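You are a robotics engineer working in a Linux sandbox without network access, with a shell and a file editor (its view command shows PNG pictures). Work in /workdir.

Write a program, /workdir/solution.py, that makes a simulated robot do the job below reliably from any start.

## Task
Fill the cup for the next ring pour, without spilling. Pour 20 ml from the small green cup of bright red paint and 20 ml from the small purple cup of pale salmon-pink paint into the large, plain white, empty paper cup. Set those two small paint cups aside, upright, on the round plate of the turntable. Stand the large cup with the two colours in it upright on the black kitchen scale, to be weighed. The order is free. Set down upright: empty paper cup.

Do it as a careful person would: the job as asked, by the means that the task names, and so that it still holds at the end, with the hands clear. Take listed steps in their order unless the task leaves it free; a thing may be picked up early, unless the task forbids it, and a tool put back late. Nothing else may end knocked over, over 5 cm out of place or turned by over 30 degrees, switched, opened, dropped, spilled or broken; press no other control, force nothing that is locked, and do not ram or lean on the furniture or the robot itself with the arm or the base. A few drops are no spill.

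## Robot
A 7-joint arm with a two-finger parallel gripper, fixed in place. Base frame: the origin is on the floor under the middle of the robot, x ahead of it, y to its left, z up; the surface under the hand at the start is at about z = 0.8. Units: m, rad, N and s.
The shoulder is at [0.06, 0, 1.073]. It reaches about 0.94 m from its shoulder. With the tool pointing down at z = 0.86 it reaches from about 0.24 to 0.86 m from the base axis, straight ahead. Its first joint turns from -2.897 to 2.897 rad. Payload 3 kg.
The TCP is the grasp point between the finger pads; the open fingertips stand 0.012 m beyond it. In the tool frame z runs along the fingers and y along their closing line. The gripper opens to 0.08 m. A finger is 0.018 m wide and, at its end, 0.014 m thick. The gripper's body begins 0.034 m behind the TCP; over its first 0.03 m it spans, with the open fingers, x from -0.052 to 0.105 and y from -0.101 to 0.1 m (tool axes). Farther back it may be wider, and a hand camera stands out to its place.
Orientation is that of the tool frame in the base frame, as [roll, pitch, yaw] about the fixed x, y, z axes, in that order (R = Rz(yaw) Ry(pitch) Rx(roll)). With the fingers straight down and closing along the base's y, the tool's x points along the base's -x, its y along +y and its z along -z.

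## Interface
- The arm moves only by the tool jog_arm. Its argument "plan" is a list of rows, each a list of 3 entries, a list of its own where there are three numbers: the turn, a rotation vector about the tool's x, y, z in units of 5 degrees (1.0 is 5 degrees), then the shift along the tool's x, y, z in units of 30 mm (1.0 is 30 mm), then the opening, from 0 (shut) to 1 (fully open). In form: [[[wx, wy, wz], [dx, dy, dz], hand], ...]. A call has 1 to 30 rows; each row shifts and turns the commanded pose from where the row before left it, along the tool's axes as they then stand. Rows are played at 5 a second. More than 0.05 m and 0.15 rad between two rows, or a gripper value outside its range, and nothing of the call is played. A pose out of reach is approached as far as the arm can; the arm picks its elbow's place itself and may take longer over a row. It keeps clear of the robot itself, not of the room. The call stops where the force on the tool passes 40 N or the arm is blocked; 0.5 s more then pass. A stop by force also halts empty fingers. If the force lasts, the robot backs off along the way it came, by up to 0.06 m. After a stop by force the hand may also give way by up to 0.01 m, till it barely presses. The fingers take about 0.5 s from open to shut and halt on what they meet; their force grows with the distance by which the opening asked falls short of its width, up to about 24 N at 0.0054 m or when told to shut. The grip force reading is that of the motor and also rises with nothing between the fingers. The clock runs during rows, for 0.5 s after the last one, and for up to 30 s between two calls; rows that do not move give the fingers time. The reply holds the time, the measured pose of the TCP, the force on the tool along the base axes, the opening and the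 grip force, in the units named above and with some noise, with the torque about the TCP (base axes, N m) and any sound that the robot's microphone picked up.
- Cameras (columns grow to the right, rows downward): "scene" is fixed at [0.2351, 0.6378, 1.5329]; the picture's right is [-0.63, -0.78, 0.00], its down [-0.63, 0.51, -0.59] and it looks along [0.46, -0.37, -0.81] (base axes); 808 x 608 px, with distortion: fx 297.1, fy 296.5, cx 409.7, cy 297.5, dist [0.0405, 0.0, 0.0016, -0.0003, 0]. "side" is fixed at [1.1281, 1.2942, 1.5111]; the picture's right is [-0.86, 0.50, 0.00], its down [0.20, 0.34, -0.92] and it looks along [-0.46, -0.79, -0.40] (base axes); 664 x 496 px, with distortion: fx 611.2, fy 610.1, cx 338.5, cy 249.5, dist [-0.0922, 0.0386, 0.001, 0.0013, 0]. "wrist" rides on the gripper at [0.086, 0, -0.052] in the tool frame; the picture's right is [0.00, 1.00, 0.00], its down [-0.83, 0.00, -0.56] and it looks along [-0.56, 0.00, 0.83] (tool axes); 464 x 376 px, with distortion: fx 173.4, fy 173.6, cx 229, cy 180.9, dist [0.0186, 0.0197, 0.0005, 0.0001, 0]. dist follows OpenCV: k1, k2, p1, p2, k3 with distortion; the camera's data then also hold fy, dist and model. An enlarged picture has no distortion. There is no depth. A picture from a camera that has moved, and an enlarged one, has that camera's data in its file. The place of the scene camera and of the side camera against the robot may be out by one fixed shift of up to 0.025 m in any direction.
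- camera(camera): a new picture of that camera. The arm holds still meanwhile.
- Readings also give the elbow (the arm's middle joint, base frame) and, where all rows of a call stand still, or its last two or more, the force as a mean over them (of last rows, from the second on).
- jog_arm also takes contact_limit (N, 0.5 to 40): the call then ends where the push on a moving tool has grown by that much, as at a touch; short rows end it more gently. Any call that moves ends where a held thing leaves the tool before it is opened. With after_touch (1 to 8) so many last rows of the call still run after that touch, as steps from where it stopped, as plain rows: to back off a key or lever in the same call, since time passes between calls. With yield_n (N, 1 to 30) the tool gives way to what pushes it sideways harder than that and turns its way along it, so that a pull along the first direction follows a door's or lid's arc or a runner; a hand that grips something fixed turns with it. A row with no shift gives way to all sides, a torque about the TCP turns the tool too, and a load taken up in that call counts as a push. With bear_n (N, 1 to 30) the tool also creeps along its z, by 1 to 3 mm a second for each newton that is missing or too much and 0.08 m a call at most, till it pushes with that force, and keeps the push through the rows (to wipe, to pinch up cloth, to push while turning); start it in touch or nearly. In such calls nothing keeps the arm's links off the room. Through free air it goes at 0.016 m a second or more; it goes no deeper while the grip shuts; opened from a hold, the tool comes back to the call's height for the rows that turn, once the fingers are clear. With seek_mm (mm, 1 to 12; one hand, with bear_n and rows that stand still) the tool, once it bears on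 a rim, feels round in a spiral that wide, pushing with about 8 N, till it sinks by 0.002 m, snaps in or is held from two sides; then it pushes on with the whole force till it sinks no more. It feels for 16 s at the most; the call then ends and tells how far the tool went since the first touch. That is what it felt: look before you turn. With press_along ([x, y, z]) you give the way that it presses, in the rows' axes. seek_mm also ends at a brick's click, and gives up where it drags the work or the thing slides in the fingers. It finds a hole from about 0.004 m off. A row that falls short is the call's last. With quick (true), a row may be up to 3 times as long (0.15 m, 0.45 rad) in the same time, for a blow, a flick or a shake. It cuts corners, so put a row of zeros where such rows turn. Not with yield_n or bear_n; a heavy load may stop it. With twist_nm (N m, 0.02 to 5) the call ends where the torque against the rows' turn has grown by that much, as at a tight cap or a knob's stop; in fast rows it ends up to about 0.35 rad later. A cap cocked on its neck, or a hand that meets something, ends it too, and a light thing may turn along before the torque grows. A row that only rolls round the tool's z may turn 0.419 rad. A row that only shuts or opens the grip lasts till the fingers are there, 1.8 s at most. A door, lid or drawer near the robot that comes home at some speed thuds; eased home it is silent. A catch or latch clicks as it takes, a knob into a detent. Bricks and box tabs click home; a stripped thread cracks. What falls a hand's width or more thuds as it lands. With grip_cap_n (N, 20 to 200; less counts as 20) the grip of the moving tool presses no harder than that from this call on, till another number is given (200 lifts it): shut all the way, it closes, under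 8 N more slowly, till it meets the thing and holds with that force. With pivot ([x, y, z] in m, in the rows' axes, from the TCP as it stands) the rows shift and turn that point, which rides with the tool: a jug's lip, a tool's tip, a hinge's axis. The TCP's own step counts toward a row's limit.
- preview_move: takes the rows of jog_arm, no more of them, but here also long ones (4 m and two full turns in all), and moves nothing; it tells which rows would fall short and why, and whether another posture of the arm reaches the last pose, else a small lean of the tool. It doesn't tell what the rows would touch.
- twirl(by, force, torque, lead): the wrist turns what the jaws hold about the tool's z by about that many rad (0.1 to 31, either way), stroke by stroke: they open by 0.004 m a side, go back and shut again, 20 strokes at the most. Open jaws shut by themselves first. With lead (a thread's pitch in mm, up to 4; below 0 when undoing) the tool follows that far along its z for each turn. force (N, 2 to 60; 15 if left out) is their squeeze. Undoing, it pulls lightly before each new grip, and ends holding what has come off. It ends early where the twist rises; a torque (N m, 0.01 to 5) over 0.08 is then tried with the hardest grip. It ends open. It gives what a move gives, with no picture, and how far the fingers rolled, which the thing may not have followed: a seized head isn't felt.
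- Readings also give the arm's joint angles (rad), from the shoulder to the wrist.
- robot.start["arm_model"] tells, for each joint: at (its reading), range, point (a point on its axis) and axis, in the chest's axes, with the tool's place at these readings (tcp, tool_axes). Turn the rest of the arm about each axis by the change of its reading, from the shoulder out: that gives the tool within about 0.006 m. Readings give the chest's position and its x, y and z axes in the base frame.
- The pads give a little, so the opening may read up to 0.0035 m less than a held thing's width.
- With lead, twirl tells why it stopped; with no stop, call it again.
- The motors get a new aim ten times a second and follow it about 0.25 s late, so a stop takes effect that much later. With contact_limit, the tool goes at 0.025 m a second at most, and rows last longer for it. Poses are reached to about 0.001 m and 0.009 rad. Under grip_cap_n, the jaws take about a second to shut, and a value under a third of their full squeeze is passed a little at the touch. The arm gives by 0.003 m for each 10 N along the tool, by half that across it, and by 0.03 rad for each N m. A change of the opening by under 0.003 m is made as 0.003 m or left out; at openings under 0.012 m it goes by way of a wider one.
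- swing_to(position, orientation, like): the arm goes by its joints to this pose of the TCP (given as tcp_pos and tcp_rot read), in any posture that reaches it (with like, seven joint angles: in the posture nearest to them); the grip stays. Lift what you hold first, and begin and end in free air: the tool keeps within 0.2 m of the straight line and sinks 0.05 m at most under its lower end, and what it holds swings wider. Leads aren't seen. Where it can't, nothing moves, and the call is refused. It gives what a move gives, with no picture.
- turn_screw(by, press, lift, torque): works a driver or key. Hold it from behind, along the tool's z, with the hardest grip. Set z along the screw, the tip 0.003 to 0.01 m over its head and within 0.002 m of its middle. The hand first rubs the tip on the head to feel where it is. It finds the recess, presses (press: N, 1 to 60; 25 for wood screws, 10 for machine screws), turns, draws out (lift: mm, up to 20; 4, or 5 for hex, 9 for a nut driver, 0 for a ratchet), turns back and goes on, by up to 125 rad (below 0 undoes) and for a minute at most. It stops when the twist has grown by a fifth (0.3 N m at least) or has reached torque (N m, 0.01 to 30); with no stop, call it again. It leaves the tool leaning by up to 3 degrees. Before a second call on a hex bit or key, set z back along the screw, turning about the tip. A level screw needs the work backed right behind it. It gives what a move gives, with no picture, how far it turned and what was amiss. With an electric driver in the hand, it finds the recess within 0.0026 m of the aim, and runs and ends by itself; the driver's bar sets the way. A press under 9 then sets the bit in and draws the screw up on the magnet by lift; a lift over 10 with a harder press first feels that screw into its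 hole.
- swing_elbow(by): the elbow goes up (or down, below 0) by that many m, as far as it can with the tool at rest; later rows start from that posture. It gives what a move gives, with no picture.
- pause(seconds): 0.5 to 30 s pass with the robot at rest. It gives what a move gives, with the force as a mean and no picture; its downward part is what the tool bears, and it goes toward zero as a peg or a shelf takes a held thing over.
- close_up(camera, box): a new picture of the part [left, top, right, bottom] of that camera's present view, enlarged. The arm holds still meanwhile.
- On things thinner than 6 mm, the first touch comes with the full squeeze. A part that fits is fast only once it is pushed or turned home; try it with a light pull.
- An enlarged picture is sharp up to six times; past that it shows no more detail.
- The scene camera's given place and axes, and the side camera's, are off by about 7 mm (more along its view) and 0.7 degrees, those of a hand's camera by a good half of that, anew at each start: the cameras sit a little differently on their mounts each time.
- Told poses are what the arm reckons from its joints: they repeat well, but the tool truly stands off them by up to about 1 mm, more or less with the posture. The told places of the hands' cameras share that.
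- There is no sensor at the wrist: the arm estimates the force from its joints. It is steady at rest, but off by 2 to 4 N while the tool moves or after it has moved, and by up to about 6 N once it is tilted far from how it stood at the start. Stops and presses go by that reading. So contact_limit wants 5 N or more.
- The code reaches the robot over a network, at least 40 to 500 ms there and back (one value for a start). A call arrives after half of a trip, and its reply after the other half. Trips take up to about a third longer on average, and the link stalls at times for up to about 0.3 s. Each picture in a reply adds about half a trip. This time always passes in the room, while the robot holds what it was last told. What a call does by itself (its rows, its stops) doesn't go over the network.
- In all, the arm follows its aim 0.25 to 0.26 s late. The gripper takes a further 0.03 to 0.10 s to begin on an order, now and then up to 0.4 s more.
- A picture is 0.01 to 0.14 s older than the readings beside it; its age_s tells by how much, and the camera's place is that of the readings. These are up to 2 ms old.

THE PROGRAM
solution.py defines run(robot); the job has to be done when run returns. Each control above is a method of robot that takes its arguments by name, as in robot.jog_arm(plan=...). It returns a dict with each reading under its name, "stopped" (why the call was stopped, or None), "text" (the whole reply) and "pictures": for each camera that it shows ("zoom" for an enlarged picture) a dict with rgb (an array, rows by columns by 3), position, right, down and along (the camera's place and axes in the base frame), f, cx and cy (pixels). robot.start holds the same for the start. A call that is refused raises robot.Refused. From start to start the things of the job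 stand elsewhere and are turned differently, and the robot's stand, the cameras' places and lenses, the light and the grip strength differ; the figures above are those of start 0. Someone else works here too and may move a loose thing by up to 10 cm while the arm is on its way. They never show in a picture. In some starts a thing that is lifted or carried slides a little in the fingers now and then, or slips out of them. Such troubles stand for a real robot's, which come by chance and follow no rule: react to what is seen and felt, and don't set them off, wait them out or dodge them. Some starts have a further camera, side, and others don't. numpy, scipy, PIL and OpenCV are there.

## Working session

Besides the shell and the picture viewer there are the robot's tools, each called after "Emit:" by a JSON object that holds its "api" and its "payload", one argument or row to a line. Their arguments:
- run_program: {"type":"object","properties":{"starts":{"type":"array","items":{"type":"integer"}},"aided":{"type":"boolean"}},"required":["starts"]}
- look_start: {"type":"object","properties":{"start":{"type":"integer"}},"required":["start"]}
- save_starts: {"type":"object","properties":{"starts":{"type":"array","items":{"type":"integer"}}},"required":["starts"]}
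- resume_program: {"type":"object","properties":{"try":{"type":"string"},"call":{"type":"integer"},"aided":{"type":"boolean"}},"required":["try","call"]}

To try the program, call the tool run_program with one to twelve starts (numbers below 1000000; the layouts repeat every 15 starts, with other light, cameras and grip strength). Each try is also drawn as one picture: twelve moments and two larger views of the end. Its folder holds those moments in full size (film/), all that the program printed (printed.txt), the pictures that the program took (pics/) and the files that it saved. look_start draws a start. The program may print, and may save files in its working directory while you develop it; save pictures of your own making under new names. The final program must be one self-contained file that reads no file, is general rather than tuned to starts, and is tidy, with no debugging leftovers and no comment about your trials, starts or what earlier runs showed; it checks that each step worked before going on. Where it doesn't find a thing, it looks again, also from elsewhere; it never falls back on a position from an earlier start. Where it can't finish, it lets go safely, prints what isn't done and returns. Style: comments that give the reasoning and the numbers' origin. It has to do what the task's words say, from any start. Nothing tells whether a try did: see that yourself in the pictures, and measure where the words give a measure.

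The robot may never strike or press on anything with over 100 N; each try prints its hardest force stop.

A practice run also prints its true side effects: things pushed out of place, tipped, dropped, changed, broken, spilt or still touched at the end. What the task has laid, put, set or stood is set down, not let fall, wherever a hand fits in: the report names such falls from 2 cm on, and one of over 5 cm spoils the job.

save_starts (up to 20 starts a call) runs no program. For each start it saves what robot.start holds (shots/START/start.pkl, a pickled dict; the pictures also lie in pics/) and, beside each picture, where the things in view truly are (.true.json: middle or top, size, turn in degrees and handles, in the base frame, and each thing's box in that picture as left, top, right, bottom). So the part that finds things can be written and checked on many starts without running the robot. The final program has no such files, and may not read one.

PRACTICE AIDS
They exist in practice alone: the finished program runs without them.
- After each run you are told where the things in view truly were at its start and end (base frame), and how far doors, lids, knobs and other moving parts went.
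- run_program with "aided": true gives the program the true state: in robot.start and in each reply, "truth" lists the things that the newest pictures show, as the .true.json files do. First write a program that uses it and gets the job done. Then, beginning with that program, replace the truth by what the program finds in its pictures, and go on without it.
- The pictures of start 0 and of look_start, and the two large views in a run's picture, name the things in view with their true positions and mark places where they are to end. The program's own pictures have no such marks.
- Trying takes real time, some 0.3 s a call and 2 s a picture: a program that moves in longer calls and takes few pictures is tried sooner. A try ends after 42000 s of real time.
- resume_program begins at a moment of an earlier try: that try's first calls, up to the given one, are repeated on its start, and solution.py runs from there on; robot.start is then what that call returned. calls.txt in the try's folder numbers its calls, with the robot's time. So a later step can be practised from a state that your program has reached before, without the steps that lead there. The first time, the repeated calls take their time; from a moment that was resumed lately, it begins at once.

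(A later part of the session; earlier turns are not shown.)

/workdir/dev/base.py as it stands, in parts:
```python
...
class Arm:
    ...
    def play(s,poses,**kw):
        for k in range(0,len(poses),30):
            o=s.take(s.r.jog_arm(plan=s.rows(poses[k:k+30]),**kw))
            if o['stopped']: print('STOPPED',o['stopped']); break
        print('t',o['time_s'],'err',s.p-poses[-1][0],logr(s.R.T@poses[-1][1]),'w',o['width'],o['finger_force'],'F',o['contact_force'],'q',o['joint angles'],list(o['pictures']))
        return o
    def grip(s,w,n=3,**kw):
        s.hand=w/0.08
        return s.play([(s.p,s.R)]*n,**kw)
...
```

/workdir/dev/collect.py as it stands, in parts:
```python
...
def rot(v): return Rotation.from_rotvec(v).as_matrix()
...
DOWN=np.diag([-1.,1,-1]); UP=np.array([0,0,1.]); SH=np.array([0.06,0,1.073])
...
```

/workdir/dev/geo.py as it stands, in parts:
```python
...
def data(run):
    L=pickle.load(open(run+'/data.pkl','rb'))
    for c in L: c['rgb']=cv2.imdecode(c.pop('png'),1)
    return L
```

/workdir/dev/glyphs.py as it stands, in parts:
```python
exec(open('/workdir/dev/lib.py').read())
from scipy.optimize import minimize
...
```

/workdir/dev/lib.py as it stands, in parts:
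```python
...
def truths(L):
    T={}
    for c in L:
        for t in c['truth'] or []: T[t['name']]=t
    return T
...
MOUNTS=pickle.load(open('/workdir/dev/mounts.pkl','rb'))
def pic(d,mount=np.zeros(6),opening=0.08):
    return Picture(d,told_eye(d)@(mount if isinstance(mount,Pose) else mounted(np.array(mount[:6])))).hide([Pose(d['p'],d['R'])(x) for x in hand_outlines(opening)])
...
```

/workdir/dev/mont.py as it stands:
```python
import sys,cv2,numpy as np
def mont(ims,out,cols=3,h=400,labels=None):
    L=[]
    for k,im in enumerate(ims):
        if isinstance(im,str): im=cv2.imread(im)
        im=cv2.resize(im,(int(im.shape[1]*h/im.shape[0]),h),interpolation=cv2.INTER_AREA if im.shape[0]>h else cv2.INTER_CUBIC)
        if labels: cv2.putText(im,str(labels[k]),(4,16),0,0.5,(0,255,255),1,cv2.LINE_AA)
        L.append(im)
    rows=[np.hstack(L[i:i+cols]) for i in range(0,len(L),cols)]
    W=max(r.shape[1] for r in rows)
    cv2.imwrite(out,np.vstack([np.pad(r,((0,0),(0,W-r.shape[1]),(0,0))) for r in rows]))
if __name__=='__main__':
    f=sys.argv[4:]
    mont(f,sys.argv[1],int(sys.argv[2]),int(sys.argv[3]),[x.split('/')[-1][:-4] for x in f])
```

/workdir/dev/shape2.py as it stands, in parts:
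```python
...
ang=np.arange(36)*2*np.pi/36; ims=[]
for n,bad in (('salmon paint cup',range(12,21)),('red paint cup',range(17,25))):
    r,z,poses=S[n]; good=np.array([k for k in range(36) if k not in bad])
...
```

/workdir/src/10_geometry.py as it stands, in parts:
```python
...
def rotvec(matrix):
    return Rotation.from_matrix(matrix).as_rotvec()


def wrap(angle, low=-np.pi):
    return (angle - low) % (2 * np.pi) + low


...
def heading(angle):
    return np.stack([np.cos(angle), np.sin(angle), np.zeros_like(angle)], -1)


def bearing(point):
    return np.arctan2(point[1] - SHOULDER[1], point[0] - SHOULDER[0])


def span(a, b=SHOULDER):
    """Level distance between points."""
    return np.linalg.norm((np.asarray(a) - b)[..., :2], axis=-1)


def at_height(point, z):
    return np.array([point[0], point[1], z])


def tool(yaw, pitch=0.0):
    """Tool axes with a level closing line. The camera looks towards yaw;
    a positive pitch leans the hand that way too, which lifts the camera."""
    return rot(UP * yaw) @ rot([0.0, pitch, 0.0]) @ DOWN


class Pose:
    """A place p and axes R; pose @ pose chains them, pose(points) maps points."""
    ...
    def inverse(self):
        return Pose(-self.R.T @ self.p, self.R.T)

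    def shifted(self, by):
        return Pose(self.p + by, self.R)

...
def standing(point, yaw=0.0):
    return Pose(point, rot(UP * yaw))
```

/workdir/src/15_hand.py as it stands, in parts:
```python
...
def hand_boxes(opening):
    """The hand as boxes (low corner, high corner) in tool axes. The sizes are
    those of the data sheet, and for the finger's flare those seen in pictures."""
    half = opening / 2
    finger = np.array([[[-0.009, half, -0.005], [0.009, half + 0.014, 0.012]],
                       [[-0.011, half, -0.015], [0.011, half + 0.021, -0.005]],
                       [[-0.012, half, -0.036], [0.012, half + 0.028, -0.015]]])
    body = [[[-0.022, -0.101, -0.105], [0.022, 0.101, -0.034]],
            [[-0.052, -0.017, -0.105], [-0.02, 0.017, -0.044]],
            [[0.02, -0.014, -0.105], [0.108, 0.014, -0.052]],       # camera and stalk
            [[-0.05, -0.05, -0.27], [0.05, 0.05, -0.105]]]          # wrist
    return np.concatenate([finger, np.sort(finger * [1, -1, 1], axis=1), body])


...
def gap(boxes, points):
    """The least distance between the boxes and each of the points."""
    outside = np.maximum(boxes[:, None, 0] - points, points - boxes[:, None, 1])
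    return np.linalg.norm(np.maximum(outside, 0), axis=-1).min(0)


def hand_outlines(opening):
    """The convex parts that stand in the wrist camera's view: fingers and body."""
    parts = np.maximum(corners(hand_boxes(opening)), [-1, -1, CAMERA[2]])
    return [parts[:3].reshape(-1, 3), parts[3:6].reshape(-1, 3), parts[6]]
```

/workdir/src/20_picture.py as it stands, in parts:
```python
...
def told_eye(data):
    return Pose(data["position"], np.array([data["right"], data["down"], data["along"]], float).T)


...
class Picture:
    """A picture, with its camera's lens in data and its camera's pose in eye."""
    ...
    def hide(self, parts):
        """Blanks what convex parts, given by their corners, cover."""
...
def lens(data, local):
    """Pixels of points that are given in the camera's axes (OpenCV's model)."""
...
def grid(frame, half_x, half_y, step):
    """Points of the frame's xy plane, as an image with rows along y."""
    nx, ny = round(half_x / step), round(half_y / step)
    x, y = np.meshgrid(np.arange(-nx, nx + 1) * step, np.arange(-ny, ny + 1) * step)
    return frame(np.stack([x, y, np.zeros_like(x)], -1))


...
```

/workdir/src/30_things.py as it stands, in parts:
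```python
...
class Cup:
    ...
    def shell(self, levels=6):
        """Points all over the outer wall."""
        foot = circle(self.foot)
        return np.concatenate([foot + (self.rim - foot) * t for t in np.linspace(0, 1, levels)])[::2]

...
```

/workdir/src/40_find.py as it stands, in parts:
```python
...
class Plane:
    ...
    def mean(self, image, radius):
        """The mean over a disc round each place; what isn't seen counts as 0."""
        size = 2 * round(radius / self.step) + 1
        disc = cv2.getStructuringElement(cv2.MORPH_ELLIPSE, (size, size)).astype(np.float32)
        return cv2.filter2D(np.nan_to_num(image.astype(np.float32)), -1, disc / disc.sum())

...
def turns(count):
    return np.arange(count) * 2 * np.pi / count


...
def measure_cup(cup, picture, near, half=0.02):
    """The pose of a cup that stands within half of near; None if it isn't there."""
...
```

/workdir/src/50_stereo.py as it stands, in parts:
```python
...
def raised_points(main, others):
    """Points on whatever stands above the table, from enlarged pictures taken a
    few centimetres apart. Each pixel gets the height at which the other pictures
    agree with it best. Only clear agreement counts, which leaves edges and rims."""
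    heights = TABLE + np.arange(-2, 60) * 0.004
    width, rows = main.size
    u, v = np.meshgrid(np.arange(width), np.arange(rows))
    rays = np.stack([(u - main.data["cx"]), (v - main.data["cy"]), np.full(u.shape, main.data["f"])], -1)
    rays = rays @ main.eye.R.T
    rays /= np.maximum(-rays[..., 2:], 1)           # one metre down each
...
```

View /workdir/v/a.png

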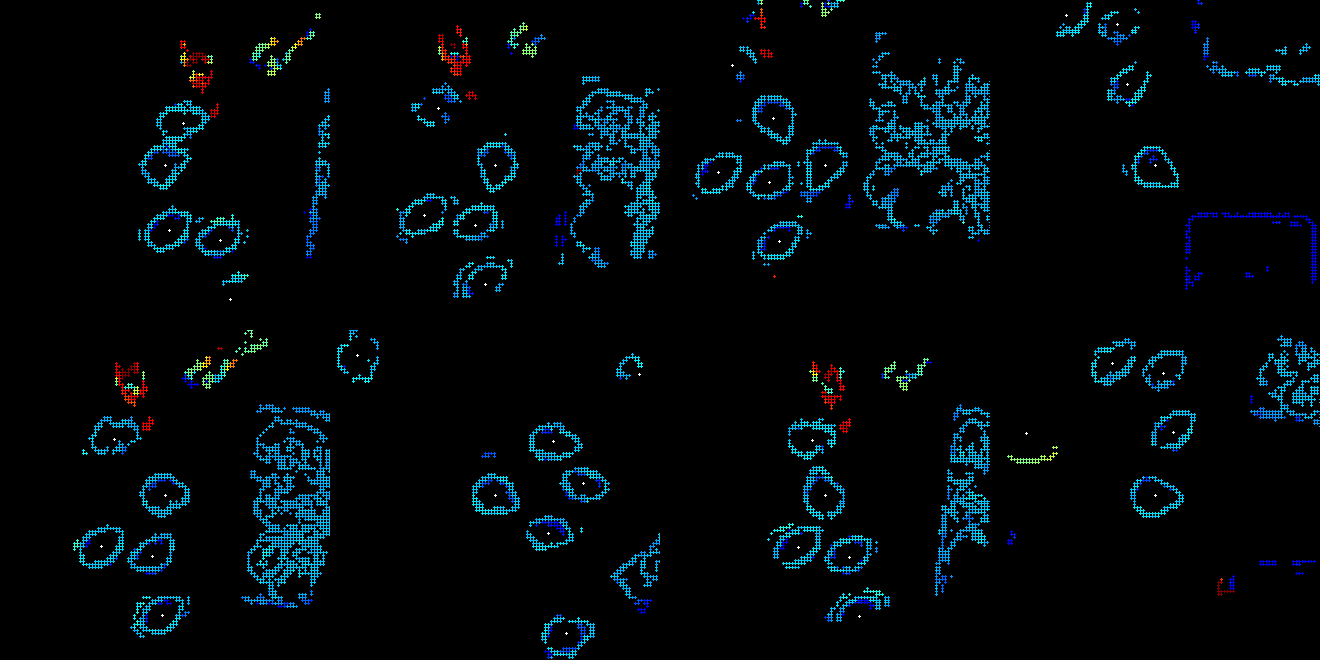

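```bash
cd /workdir && cat > src/60_arm.py <<'E'
# ------------------------------------------------------------------ the arm

CARRY = TABLE + 0.2         # here a held cup passes over cups that stand on the turntable
TWIST = (-1.9, 3.45)        # the hand's yaw against the arm's bearing: the last joint's range


class Trouble(Exception):
    """A step has gone wrong or can't be done."""


class Dropped(Trouble):
    """The fingers have lost the cup."""


def unfold(pose):
    """A pose in the arm's own terms: bearing, distance, height, twist and two leans.
    The twist is cut where the last joint can't go, so no move passes through there."""
    _, _, z, w = Rotation.from_matrix(pose.R @ DOWN).as_quat()
    yaw = 2 * np.arctan2(z, w)
    twist = wrap(yaw - bearing(pose.p), np.mean(TWIST) - np.pi)
    return np.r_[bearing(pose.p), span(pose.p), pose.p[2], twist, rotvec(rot(-UP * yaw) @ pose.R @ DOWN)[:2]]


def fold(terms):
    swing, distance, z, twist, roll, pitch = terms
    return Pose(at_height(SHOULDER, z) + distance * heading(swing),
                rot(UP * (swing + twist)) @ rot([roll, pitch, 0.0]) @ DOWN)


def way(start, goal, step):
    """Poses round the robot from start to goal, at most step (and 3 rad for each
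    metre of it) apart, easing in and out so that paint doesn't slosh."""
    a, b = unfold(start), unfold(goal)
    d = b - a
    length = max(np.linalg.norm([d[0] * max(a[1], b[1]), d[1], d[2]]), np.linalg.norm([d[0] + d[3], *d[4:]]) / 3)
    count = int(np.ceil(length / step)) + 2
    speeds = np.minimum(np.minimum(np.arange(count), np.arange(count)[::-1]) + 1, 3)
    return [fold(a + d * t) for t in np.cumsum(speeds) / speeds.sum()]


def within_reach(pose):
    """From the arm's model: the wrist lies 0.207 behind the TCP and 0.088 to one
    side, and gets 0.719 from the shoulder. 0.01 is kept in hand."""
    offset = pose([0.0, 0.0, -0.207]) - SHOULDER
    along = offset @ pose.R[:, 2]
    aside = np.sqrt(offset @ offset - along ** 2) - 0.088
    return np.hypot(along, aside) < 0.709 and TWIST[0] < unfold(pose)[3] < TWIST[1]


class Arm:
    def __init__(self, robot):
        self.robot = robot
        self.note(robot.start)
        self.opening = min(robot.start["width"], OPEN)
        self.lens = robot.start["pictures"]["wrist"]
        self.told = self.pose.inverse() @ told_eye(self.lens)
        self.mount = Pose(np.zeros(3))          # the true camera against the told one

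    def note(self, reply):
        self.pose = Pose(reply["tcp_pos"], Rotation.from_euler("xyz", reply["tcp_rot"]).as_matrix())
        self.width, self.time = reply["width"], reply["time_s"]
        self.reply = reply                      # DBG
        return reply

    def rows(self, poses):
        steps = [a.inverse() @ b for a, b in zip([self.pose] + poses, poses)]
        return [[(rotvec(s.R) / np.radians(5)).tolist(), (s.p / 0.03).tolist(), float(self.opening / OPEN)]
                for s in steps]

    def can_pass(self, goals):
        """The robot's own word on whether it gets through these poses."""
        poses = [p for a, b in zip([self.pose] + goals, goals) for p in way(a, b, 0.5)[-1 if span(a.p, b.p) < 0.03 else 0:]]
        keep = np.unique(np.linspace(0, len(poses) - 1, 30).astype(int))
        try:
            text = self.robot.preview_move(plan=self.rows([poses[k] for k in keep]))["text"]
        except self.robot.Refused as refusal:
            log("preview refused", refusal)     # DBG
            return False
        if "every row is in reach" not in text: log("preview:", text[:300])  # DBG
        return "every row is in reach" in text

    def play(self, poses, **limits):
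        """Gives the reason why the robot stopped early, if it did."""
        for first in range(0, len(poses), 30):
            reply = self.note(self.robot.jog_arm(plan=self.rows(poses[first:first + 30]), **limits))
            if reply["stopped"]:
                log("stopped:", reply["stopped"], reply["contact_force"], self.pose.p, self.width)  # DBG
                return reply["stopped"]
        return None

    def move(self, goal, step=0.035):
        stopped = self.play(way(self.pose, goal, step))
        if stopped or np.linalg.norm(self.pose.p - goal.p) > 0.01:
            raise Trouble(f"a move fell short ({stopped or 'out of reach'})")

    def rise(self, z=CARRY):
        if self.pose.p[2] < z - 0.005:
            self.move(Pose(at_height(self.pose.p, z), self.pose.R), 0.025)

    def travel(self, goal):
        """Up, across above everything on the table, and down."""
        self.rise()
        self.move(Pose(at_height(goal.p, max(goal.p[2], CARRY)), goal.R))
        if goal.p[2] < CARRY:
            self.move(goal, 0.025)

    def set_fingers(self, opening, **limits):
        self.opening = opening
        self.play([self.pose] * 3, **limits)

    def wait(self, seconds):
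        self.note(self.robot.pause(seconds=seconds))

    def develop(self, data):
        picture = Picture(data, told_eye(data) @ self.mount)
        return picture.hide([self.pose(part) for part in hand_outlines(self.width)])

    def picture(self, box=None):
        if box is None:
            return self.develop(self.note(self.robot.camera(camera="wrist"))["pictures"]["wrist"])
        reply = self.note(self.robot.close_up(camera="wrist", box=[int(edge) for edge in box]))
        return self.develop(reply["pictures"]["zoom"])

    def zoom(self, point, radius):
        """An enlarged picture of what lies within radius of the point."""
        local = (self.pose @ self.told @ self.mount).inverse()(point)
        size = np.array(self.lens["rgb"].shape[1::-1])
        half = max(self.lens["f"] * radius * np.linalg.norm(local) / local[2] ** 2, 25)
        middle = np.clip(lens(self.lens, local), 10, size - 10)
        return self.picture([*np.maximum(middle - half, 0), *np.minimum(middle + half, size)])
E
cat > src/70_plan.py <<'E'
# ------------------------------------------------------------------ planning

HOVER = 0.05        # above a grasp: the fingertips are clear of the rim, the camera sees all of it


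def clearance(pose, opening, obstacles):
    """The least gap between the hand and the obstacles on its way straight down to pose."""
    near = obstacles[span(obstacles, pose.p) < 0.25]
    local, up = pose.inverse()(near), UP @ pose.R
    boxes = hand_boxes(opening)
    return min(gap(boxes, local - up * lift).min(initial=1.0) for lift in (0.0, 0.015, 0.04, 0.08, 0.12))


def reachable_from_above(pose):
    return within_reach(pose) and within_reach(Pose(at_height(pose.p, CARRY), pose.R))


def ready_to_pour(grip):
    """With the spout pointing away from the camera and the hand upright, no finger
    is near the paint, and the camera stays on top as the cup tips."""
    return grip.R[0, 0] < -np.cos(0.3) and grip.R[2, 2] < -np.cos(0.2)


def small_grasps(cup, pose):
    """(hand pose, opening, merit) for grasps round a small cup, the pads 17 mm under
    its rim. Far cups need a leaning hand, which costs a second grasp before the pour."""
    for turn in turns(36):
        rim = standing(np.zeros(3), -turn)(cup.rim)
        width = 2 * np.abs(rim[np.abs(rim[:, 0]) < 0.016, 1]).max()
        if width > OPEN - 0.008:
            continue
        for pitch in np.arange(0, 0.75, 0.1):
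            hand = Pose(pose.p + cup.top - UP * 0.017, tool(pose.yaw + turn, pitch))
            if reachable_from_above(hand):
                merit = 0.004 * ready_to_pour(hand.inverse() @ pose) - 0.004 * pitch - 0.001 * abs(wrap(turn))
                yield hand, min(width + 0.012, OPEN), merit - 0.1 * max(width - 0.058, 0)
                if pitch == 0:
                    break


def big_grasps(pose):
    """The large cup is wider than the jaws: they pinch its wall 12 mm under the
    rim, where its radius is 0.0375, leaning as the wall does (0.14 rad)."""
    for turn in turns(16):
        for side in (-1, 1):
            hand = standing(pose.p, bearing(pose.p) + turn) @ Pose(
                [0.0, side * 0.0375, BIG.height - 0.012], rot([-side * 0.14, 0.0, 0.0]) @ DOWN)
            if reachable_from_above(hand):
                yield hand, 0.026, -0.002 * abs(wrap(turn))


def ranked_grasps(cup, pose, obstacles):
    """Grasps, the best first. A gap counts up to 8 mm, four times the error of the measures."""
    local = pose.inverse()(obstacles)
    own_radius = np.interp(np.arctan2(local[:, 1], local[:, 0]), turns(72), cup.radii, period=2 * np.pi)
    others = obstacles[(span(local, 0) > own_radius + 0.007) | (local[:, 2] > cup.height + 0.02)]
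    rated = []
    for hand, opening, merit in big_grasps(pose) if cup is BIG else small_grasps(cup, pose):
        # Where it is tight, the jaws open 2 mm less to each side.
        for narrower in (0.0, 0.004):
            room = clearance(hand, opening - narrower, others)
            if room > 0:
                rated.append((min(room, 0.008) + merit - 0.4 * narrower, hand, opening - narrower, room))
            if room > 0.008:
                break
    rated.sort(key=lambda entry: -entry[0])
    log("grasps", len(rated), [(round(r[3], 4), round(r[2], 3), np.round(unfold(r[1])[3:], 2).tolist()) for r in rated[:2]])  # DBG
    return [entry[1:3] for entry in rated]


def ranked_places(spots, grip, obstacles, for_pouring=False):
    """Poses for a held cup on one of the spots, the best first: room for the open
    hand, little twist, and if asked a turn at which it can be taken again for pouring."""
    rated = []
    for spot in spots:
        if len(obstacles) and span(obstacles, spot).min() < 0.07:
            continue
        for yaw in turns(24):
            place = standing(spot, yaw)
            hands = [place @ grip.inverse()] + [Pose(spot + UP * 0.038, tool(yaw))] * for_pouring
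            if all(reachable_from_above(hand) for hand in hands):
                room = min(clearance(hand, OPEN, obstacles) for hand in hands)
                twist = max(abs(unfold(hand)[3] - 0.4) for hand in hands)
                if room > 0.005:
                    rated.append((min(room, 0.015) - 0.004 * twist - 0.05 * span(spot), place))
    return [place for _, place in sorted(rated, key=lambda entry: -entry[0])]


class PourPath:
    """The hand's pose for each tilt of a held cup that pours towards a heading."""

    # The lip stays this far past the large cup's middle. Then the foot, where a
    # clinging drop would fall off, is over the opening too.
    PAST_MIDDLE = 0.015

    def __init__(self, cup, grip, big, direction):
        self.cup, self.grip, self.big, self.direction = cup, grip, big, direction

    def __call__(self, tilt):
        axes = rot(UP * self.direction) @ rot([0.0, tilt, 0.0])
        lip = self.big.p + BIG.top + heading(self.direction) * self.PAST_MIDDLE
        cup = Pose(lip - axes @ self.cup.rim[0], axes)
        cup = cup.shifted(UP * (lip[2] + 0.009 - cup(self.cup.shell()[:, None])[..., 2].min()))
        hand = cup @ self.grip.inverse()
        while gap(hand_boxes(0.05), hand.inverse()(self.big(BIG.rim))).min() < 0.009:
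            hand = hand.shifted(UP * 0.0005)
        return hand

    def free_view(self, tilt, scale, camera):
        """By how much, in rad, the display's digits clear all that could hide them."""
        hand = self(tilt)
        eye = (hand @ camera).inverse()
        digits = eye(grid(scale @ FIELD, *FIELD_HALF, 0.007).reshape(-1, 3))
        digits = digits[:, :2] / np.maximum(digits[:, 2:], 1e-3)
        margins = [np.min([1.1, 0.9] - np.abs(digits))]            # the picture's border
        parts = [hand(part) for part in hand_outlines(0.05)]
        for part in parts + [(hand @ self.grip)(self.cup.shell(2)), self.big(BIG.shell(2))]:
            local = eye(part)
            hull = cv2.convexHull(np.float32(1000 * local[:, :2] / np.maximum(local[:, 2:], 1e-3)))
            margins.append(min(-cv2.pointPolygonTest(hull, point.tolist(), True) for point in 1000 * digits) / 1000)
        return min(margins)


POUR_TILTS = np.radians([0, 20, 35, 50, 65, 78])     # at 78 degrees the cups run empty


def ranked_pours(cup, grip, big, scale, camera):
    """Ways to pour with the display in view, the freest view first."""
    rated = []
    for direction in turns(24):
        path = PourPath(cup, grip, big, direction)
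        if all(within_reach(path(tilt)) for tilt in POUR_TILTS):
            view = min(path.free_view(tilt, scale, camera) for tilt in POUR_TILTS[2:])
            rated.append((view, path))
    rated.sort(key=lambda entry: -entry[0])
    log("pours", [(round(v, 2), round(np.degrees(wrap(p.direction - scale.yaw)))) for v, p in rated[:8]])  # DBG
    return [path for view, path in rated if view > 0]
E
cat > /tmp/b.py <<'E'
exec(open('/workdir/dev/lib.py').read())
log=print
scale=Pose([0.45,-0.1,PAN]); big=Pose(scale(PAN_MIDDLE+[0.012,0,0])); grip=Pose([0,0,0.038],DOWN)
d=data('runs/009_start0')[0]; cam=Pose(d['p'],d['R']).inverse()@told_eye(d)
for dr in range(-120,121,15):
    p=PourPath(SALMON,grip,big,np.radians(dr)); print(dr,[round(p.free_view(t,scale,cam),2) for t in POUR_TILTS])
print([((p(t)@grip)(SALMON.rim[0])[2]-0.9025).round(3) for t in POUR_TILTS])
for s in range(12):
  L=data(f'runs/009_start{s}'); T=truths(L)
  for n,cup in(('red',RED),('salmon',SALMON)):
    ps=[pic(d,MOUNTS[s]) for d in L if d['tag']==f'stereo {n} paint cup']; P=raised_points(ps[0],ps[1:])
    pose=measure_cup(cup,pic([d for d in L if d['tag']==n+' paint cup'][0],MOUNTS[s]),at_height(T[n+' paint cup']['centre'],TABLE)); t0=time.time()
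    print(s,n,round(span(pose.p),2),end=' '); G=ranked_grasps(cup,pose,P); print('    ',G and ready_to_pour(G[0][0].inverse()@pose),round(time.time()-t0,1))
E
python3 /tmp/b.py 2>&1 | grep -v Warn | sed 's/np.float64//g' | awk '/^    /{printf "%s\n",$0;next}/grasps/{printf "%s",$0;next}{print}'
```

```text
-120 [0.09, -0.09, -0.18, -0.24, -0.26, (-0.47)]
-105 [0.19, 0.02, -0.1, -0.21, -0.25, -0.24]
-90 [0.28, 0.13, 0.0, -0.1, -0.19, -0.25]
-75 [0.36, 0.24, 0.09, -0.01, -0.1, -0.19]
-60 [0.41, 0.32, 0.2, 0.06, -0.04, -0.14]
-45 [(0.29), 0.33, 0.21, 0.1, 0.03, -0.09]
-30 [(0.18), 0.35, 0.19, 0.06, -0.03, -0.08]
-15 [(0.13), 0.36, 0.19, 0.05, -0.08, -0.18]
0 [(0.15), 0.36, 0.19, 0.04, -0.09, -0.19]
15 [(0.18), 0.36, 0.19, 0.05, -0.05, -0.1]
30 [(0.26), 0.35, 0.2, 0.09, 0.03, -0.06]
45 [(0.4), 0.34, 0.22, 0.1, -0.01, -0.11]
60 [0.4, 0.28, 0.14, 0.03, -0.06, -0.15]
75 [0.32, 0.17, 0.05, -0.05, -0.14, -0.21]
90 [0.23, 0.07, -0.05, -0.16, -0.22, -0.23]
105 [0.13, -0.04, -0.17, -0.25, -0.24, (-0.37)]
120 [0.03, -0.13, -0.19, -0.24, (-0.38), (-0.71)]
[(0.064), (0.054), (0.042), (0.029), (0.014), (0.014)]
0 red 0.87 grasps 2 [((0.0001), (0.076), [2.75, -0.0, 0.5]), ((0.0001), (0.072), [2.75, -0.0, 0.5])]     False 0.1
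0 salmon 0.54 grasps 34 [((0.007), (0.062), [-0.26, 0.0, 0.0]), ((0.007), (0.058), [-0.26, 0.0, 0.0])]     True 0.0
1 red 0.79 grasps 54 [((0.008), (0.065), [2.25, 0.0, 0.3]), ((0.0074), (0.069), [2.42, 0.0, 0.2])]     False 0.3
1 salmon 0.53 grasps 10 [((0.0058), 0.08, [2.41, 0.0, 0.0]), ((0.0058), 0.08, [-0.74, 0.0, 0.0])]     False 0.1
2 red 0.81 grasps 23 [((0.0088), (0.066), [2.89, 0.0, 0.2]), ((0.0066), (0.066), [2.89, -0.0, 0.3])]     False 0.3
2 salmon 0.56 grasps 16 [((0.0145), (0.066), [-1.0, 0.0, 0.0]), ((0.026), (0.075), [-0.82, 0.0, 0.0])]     False 0.1
3 red 0.83 grasps 20 [((0.012), (0.069), [2.5, -0.0, 0.3]), ((0.0099), 0.08, [2.85, 0.0, 0.2])]     False 0.2
3 salmon 0.54 grasps 20 [((0.009), (0.066), [-0.04, 0.0, 0.0]), ((0.0148), (0.066), [0.14, 0.0, 0.0])]     False 0.1
4 red 0.85 grasps 10 [((0.0045), 0.08, [3.23, 0.0, 0.4]), ((0.0038), (0.077), [3.41, 0.0, 0.4])]     False 0.1
4 salmon 0.63 grasps 25 [((0.0359), (0.063), [-0.93, 0.0, 0.0]), ((0.0353), (0.065), [-0.75, 0.0, 0.0])]     True 0.0
5 red 0.79 grasps 18 [((0.0071), (0.072), [2.23, -0.0, 0.2]), ((0.0061), (0.072), [2.23, 0.0, 0.1])]     False 0.4
5 salmon 0.58 grasps 34 [((0.0081), (0.059), [-1.8, 0.0, 0.0]), ((0.0061), (0.063), [-1.8, 0.0, 0.0])]     True 0.1
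6 red 0.61 grasps 37 [((0.0141), (0.066), [-1.71, 0.0, 0.0]), ((0.0103), (0.066), [-1.54, 0.0, 0.0])]     True 0.1
6 salmon 0.51 grasps 19 [((0.0098), (0.062), [-0.6, 0.0, 0.0]), ((0.0042), (0.063), [-0.42, 0.0, 0.0])]     True 0.1
7 red 0.81 grasps 52 [((0.0108), (0.066), [3.31, 0.0, 0.2]), ((0.015), (0.066), [3.13, 0.0, 0.2])]     True 0.3
7 salmon 0.51 grasps 23 [((0.0479), (0.063), [-0.22, 0.0, 0.0]), ((0.0484), (0.065), [-0.04, 0.0, 0.0])]     True 0.0
8 red 0.8 grasps 6 [((0.0023), (0.066), [3.42, 0.0, 0.1]), ((0.0023), (0.062), [3.42, 0.0, 0.1])]     True 0.4
8 salmon 0.73 grasps 22 [((0.0121), (0.078), [1.71, 0.0, 0.0]), ((0.0121), (0.078), [-1.43, 0.0, 0.0])]     False 0.2
9 red 0.75 grasps 23 [((0.007), (0.066), [2.8, 0.0, 0.0]), ((0.0063), (0.066), [2.97, 0.0, 0.0])]     True 0.2
9 salmon 0.48 grasps 21 [((0.0257), (0.063), [-1.81, 0.0, 0.0]), ((0.0253), (0.065), [-1.64, 0.0, 0.0])]     True 0.1
10 red 0.76 grasps 23 [((0.0163), (0.066), [-1.67, 0.0, 0.0]), ((0.0191), (0.066), [-1.5, 0.0, 0.0])]     True 0.1
10 salmon 0.51 grasps 26 [((0.0068), (0.065), [-1.77, 0.0, 0.0]), ((0.0088), (0.061), [-1.77, 0.0, 0.0])]     True 0.1
11 red 0.77 grasps 18 [((0.008), (0.065), [-0.94, 0.0, 0.0]), ((0.008), (0.065), [-0.77, 0.0, 0.0])]     False 0.1
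11 salmon 0.46 grasps 20 [((0.0202), (0.066), [-1.89, 0.0, 0.0]), ((0.0135), (0.066), [-1.71, 0.0, 0.0])]     False 0.1
```

```bash
cd /workdir && python3 - <<'E'
s=open('src/15_hand.py').read()
a=s.index("    finger = np.array"); b=s.index("    body = [[[")
s=s[:a]+'''    finger = np.array([[[-width, half, low], [width, half + thickness, high]] for low, high, width, thickness in
                       [(-0.005, 0.012, 0.009, 0.014), (-0.012, -0.005, 0.009, 0.019),
                        (-0.019, -0.012, 0.010, 0.023), (-0.036, -0.019, 0.011, 0.027)]])
'''+s[b:]
s=s.replace("[parts[:3].reshape(-1, 3), parts[3:6].reshape(-1, 3), parts[6]]","[parts[:4].reshape(-1, 3), parts[4:8].reshape(-1, 3), parts[8]]")
open('src/15_hand.py','w').write(s)
E
cat > /tmp/b.py <<'E'
exec(open('/workdir/dev/lib.py').read())
log=lambda *a:0
scale=Pose([0.45,-0.1,PAN]); grip=Pose([0,0,0.038],DOWN)
d=data('runs/009_start0')[0]; cam=Pose(d['p'],d['R']).inverse()@told_eye(d)
for off,pitch in [((0.012,0),0),((0.02,0),0),((0.02,0),-0.1),((0.015,0.015),0),((0.015,-0.015),0)]:
  big=Pose(scale(PAN_MIDDLE+[*off,0])); grip=Pose([0,0,0.038],tool(0,pitch)).inverse(); R=[]
  for dr in range(-80,81,5):
    p=PourPath(SALMON,grip,big,np.radians(dr)); R.append((max(t for t in range(40,85) if t==40 or p.free_view(np.radians(t),scale,cam)>0),dr))
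  print(off,pitch,sorted(R)[-4:])
for s,n,cup in [(0,'red',RED),(8,'red',RED),(4,'red',RED),(1,'salmon',SALMON),(0,'salmon',SALMON)]:
    L=data(f'runs/009_start{s}'); T=truths(L)
    ps=[pic(d,MOUNTS[s]) for d in L if d['tag']==f'stereo {n} paint cup']; P=raised_points(ps[0],ps[1:])
    pose=measure_cup(cup,pic([d for d in L if d['tag']==n+' paint cup'][0],MOUNTS[s]),at_height(T[n+' paint cup']['centre'],TABLE))
    local = pose.inverse()(P); own = np.interp(np.arctan2(local[:, 1], local[:, 0]), turns(72), cup.radii, period=2 * np.pi)
    O = P[(span(local, 0) > own + 0.007) | (local[:, 2] > cup.height + 0.02)]
    print(s,n)
    R=[]
    for h,o,m in small_grasps(cup,pose):
        G=np.array([gap(hand_boxes(o),h.inverse()(O-UP*l)) for l in (0,0.015,0.04,0.08,0.12)]); l,i=np.unravel_index(G.argmin(),G.shape)
        R.append((round(G.min(),4),round(o,3),unfold(h)[[3,5]].round(2).tolist(),l,h.inverse()(O[i]).round(3).tolist(),round(O[i,2],3),round(span(O[i],pose.p),3)))
    for r in sorted(R)[-3:]: print('   ',r)
E
python3 /tmp/b.py 2>&1 | grep -v Warn | sed 's/np.float64//g;s/np.int64//g'
```

```text
(0.012, 0) 0 [(68, -45), (69, 35), (71, -40), (72, 30)]
(0.02, 0) 0 [(71, 35), (72, 25), (73, -40), (74, 30)]
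(0.02, 0) -0.1 [(78, -45), (79, 35), (81, -40), (82, 30)]
(0.015, 0.015) 0 [(70, -30), (71, -35), (71, 40), (73, 35)]
(0.015, -0.015) 0 [(71, -50), (73, -45), (73, 20), (73, 25)]
0 red
    ((0.0), 0.08, [2.92, 0.6], (0), [-0.05, 0.005, -0.056], (0.856), (0.073))
    ((0.0), 0.08, [2.92, 0.7], (0), [-0.051, -0.01, -0.066], (0.856), (0.082))
    ((0.0001), (0.076), [2.75, 0.5], (0), [-0.05, 0.017, -0.048], (0.856), (0.069))
8 red
    ((0.0015), 0.08, [2.2, 0.4], (0), [0.011, 0.063, -0.011], (0.852), (0.063))
    ((0.0027), (0.066), [3.42, 0.2], (0), [-0.013, 0.033, -0.017], (0.852), (0.036))
    ((0.0043), (0.066), [3.42, 0.1], (0), [-0.014, 0.033, -0.016], (0.852), (0.036))
4 red
    ((0.0029), 0.08, [2.53, 0.4], (0), [-0.051, 0.008, -0.041], (0.856), (0.063))
    ((0.0038), (0.077), [3.41, 0.4], (0), [-0.056, -0.018, -0.043], (0.856), (0.07))
    ((0.0045), 0.08, [3.23, 0.4], (0), [-0.056, -0.01, -0.043], (0.856), (0.07))
1 salmon
    ((0.0035), (0.078), [2.58, 0.0], (0), [-0.005, -0.036, -0.022], (0.86), (0.036))
    ((0.0058), 0.08, [-0.74, 0.0], (0), [0.011, 0.034, -0.022], (0.86), (0.036))
    ((0.0058), 0.08, [2.41, 0.0], (0), [-0.011, -0.034, -0.022], (0.86), (0.036))
0 salmon
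    ((0.0216), (0.071), [2.35, 0.0], (0), [-0.044, -0.101, -0.042], (0.88), (0.11))
    ((0.0295), (0.075), [0.78, 0.0], (3), [0.135, 0.026, -0.154], (0.992), (0.137))
    ((0.0297), 0.08, [0.96, 0.0], (0), [-0.043, -0.109, -0.014], (0.852), (0.117))
```

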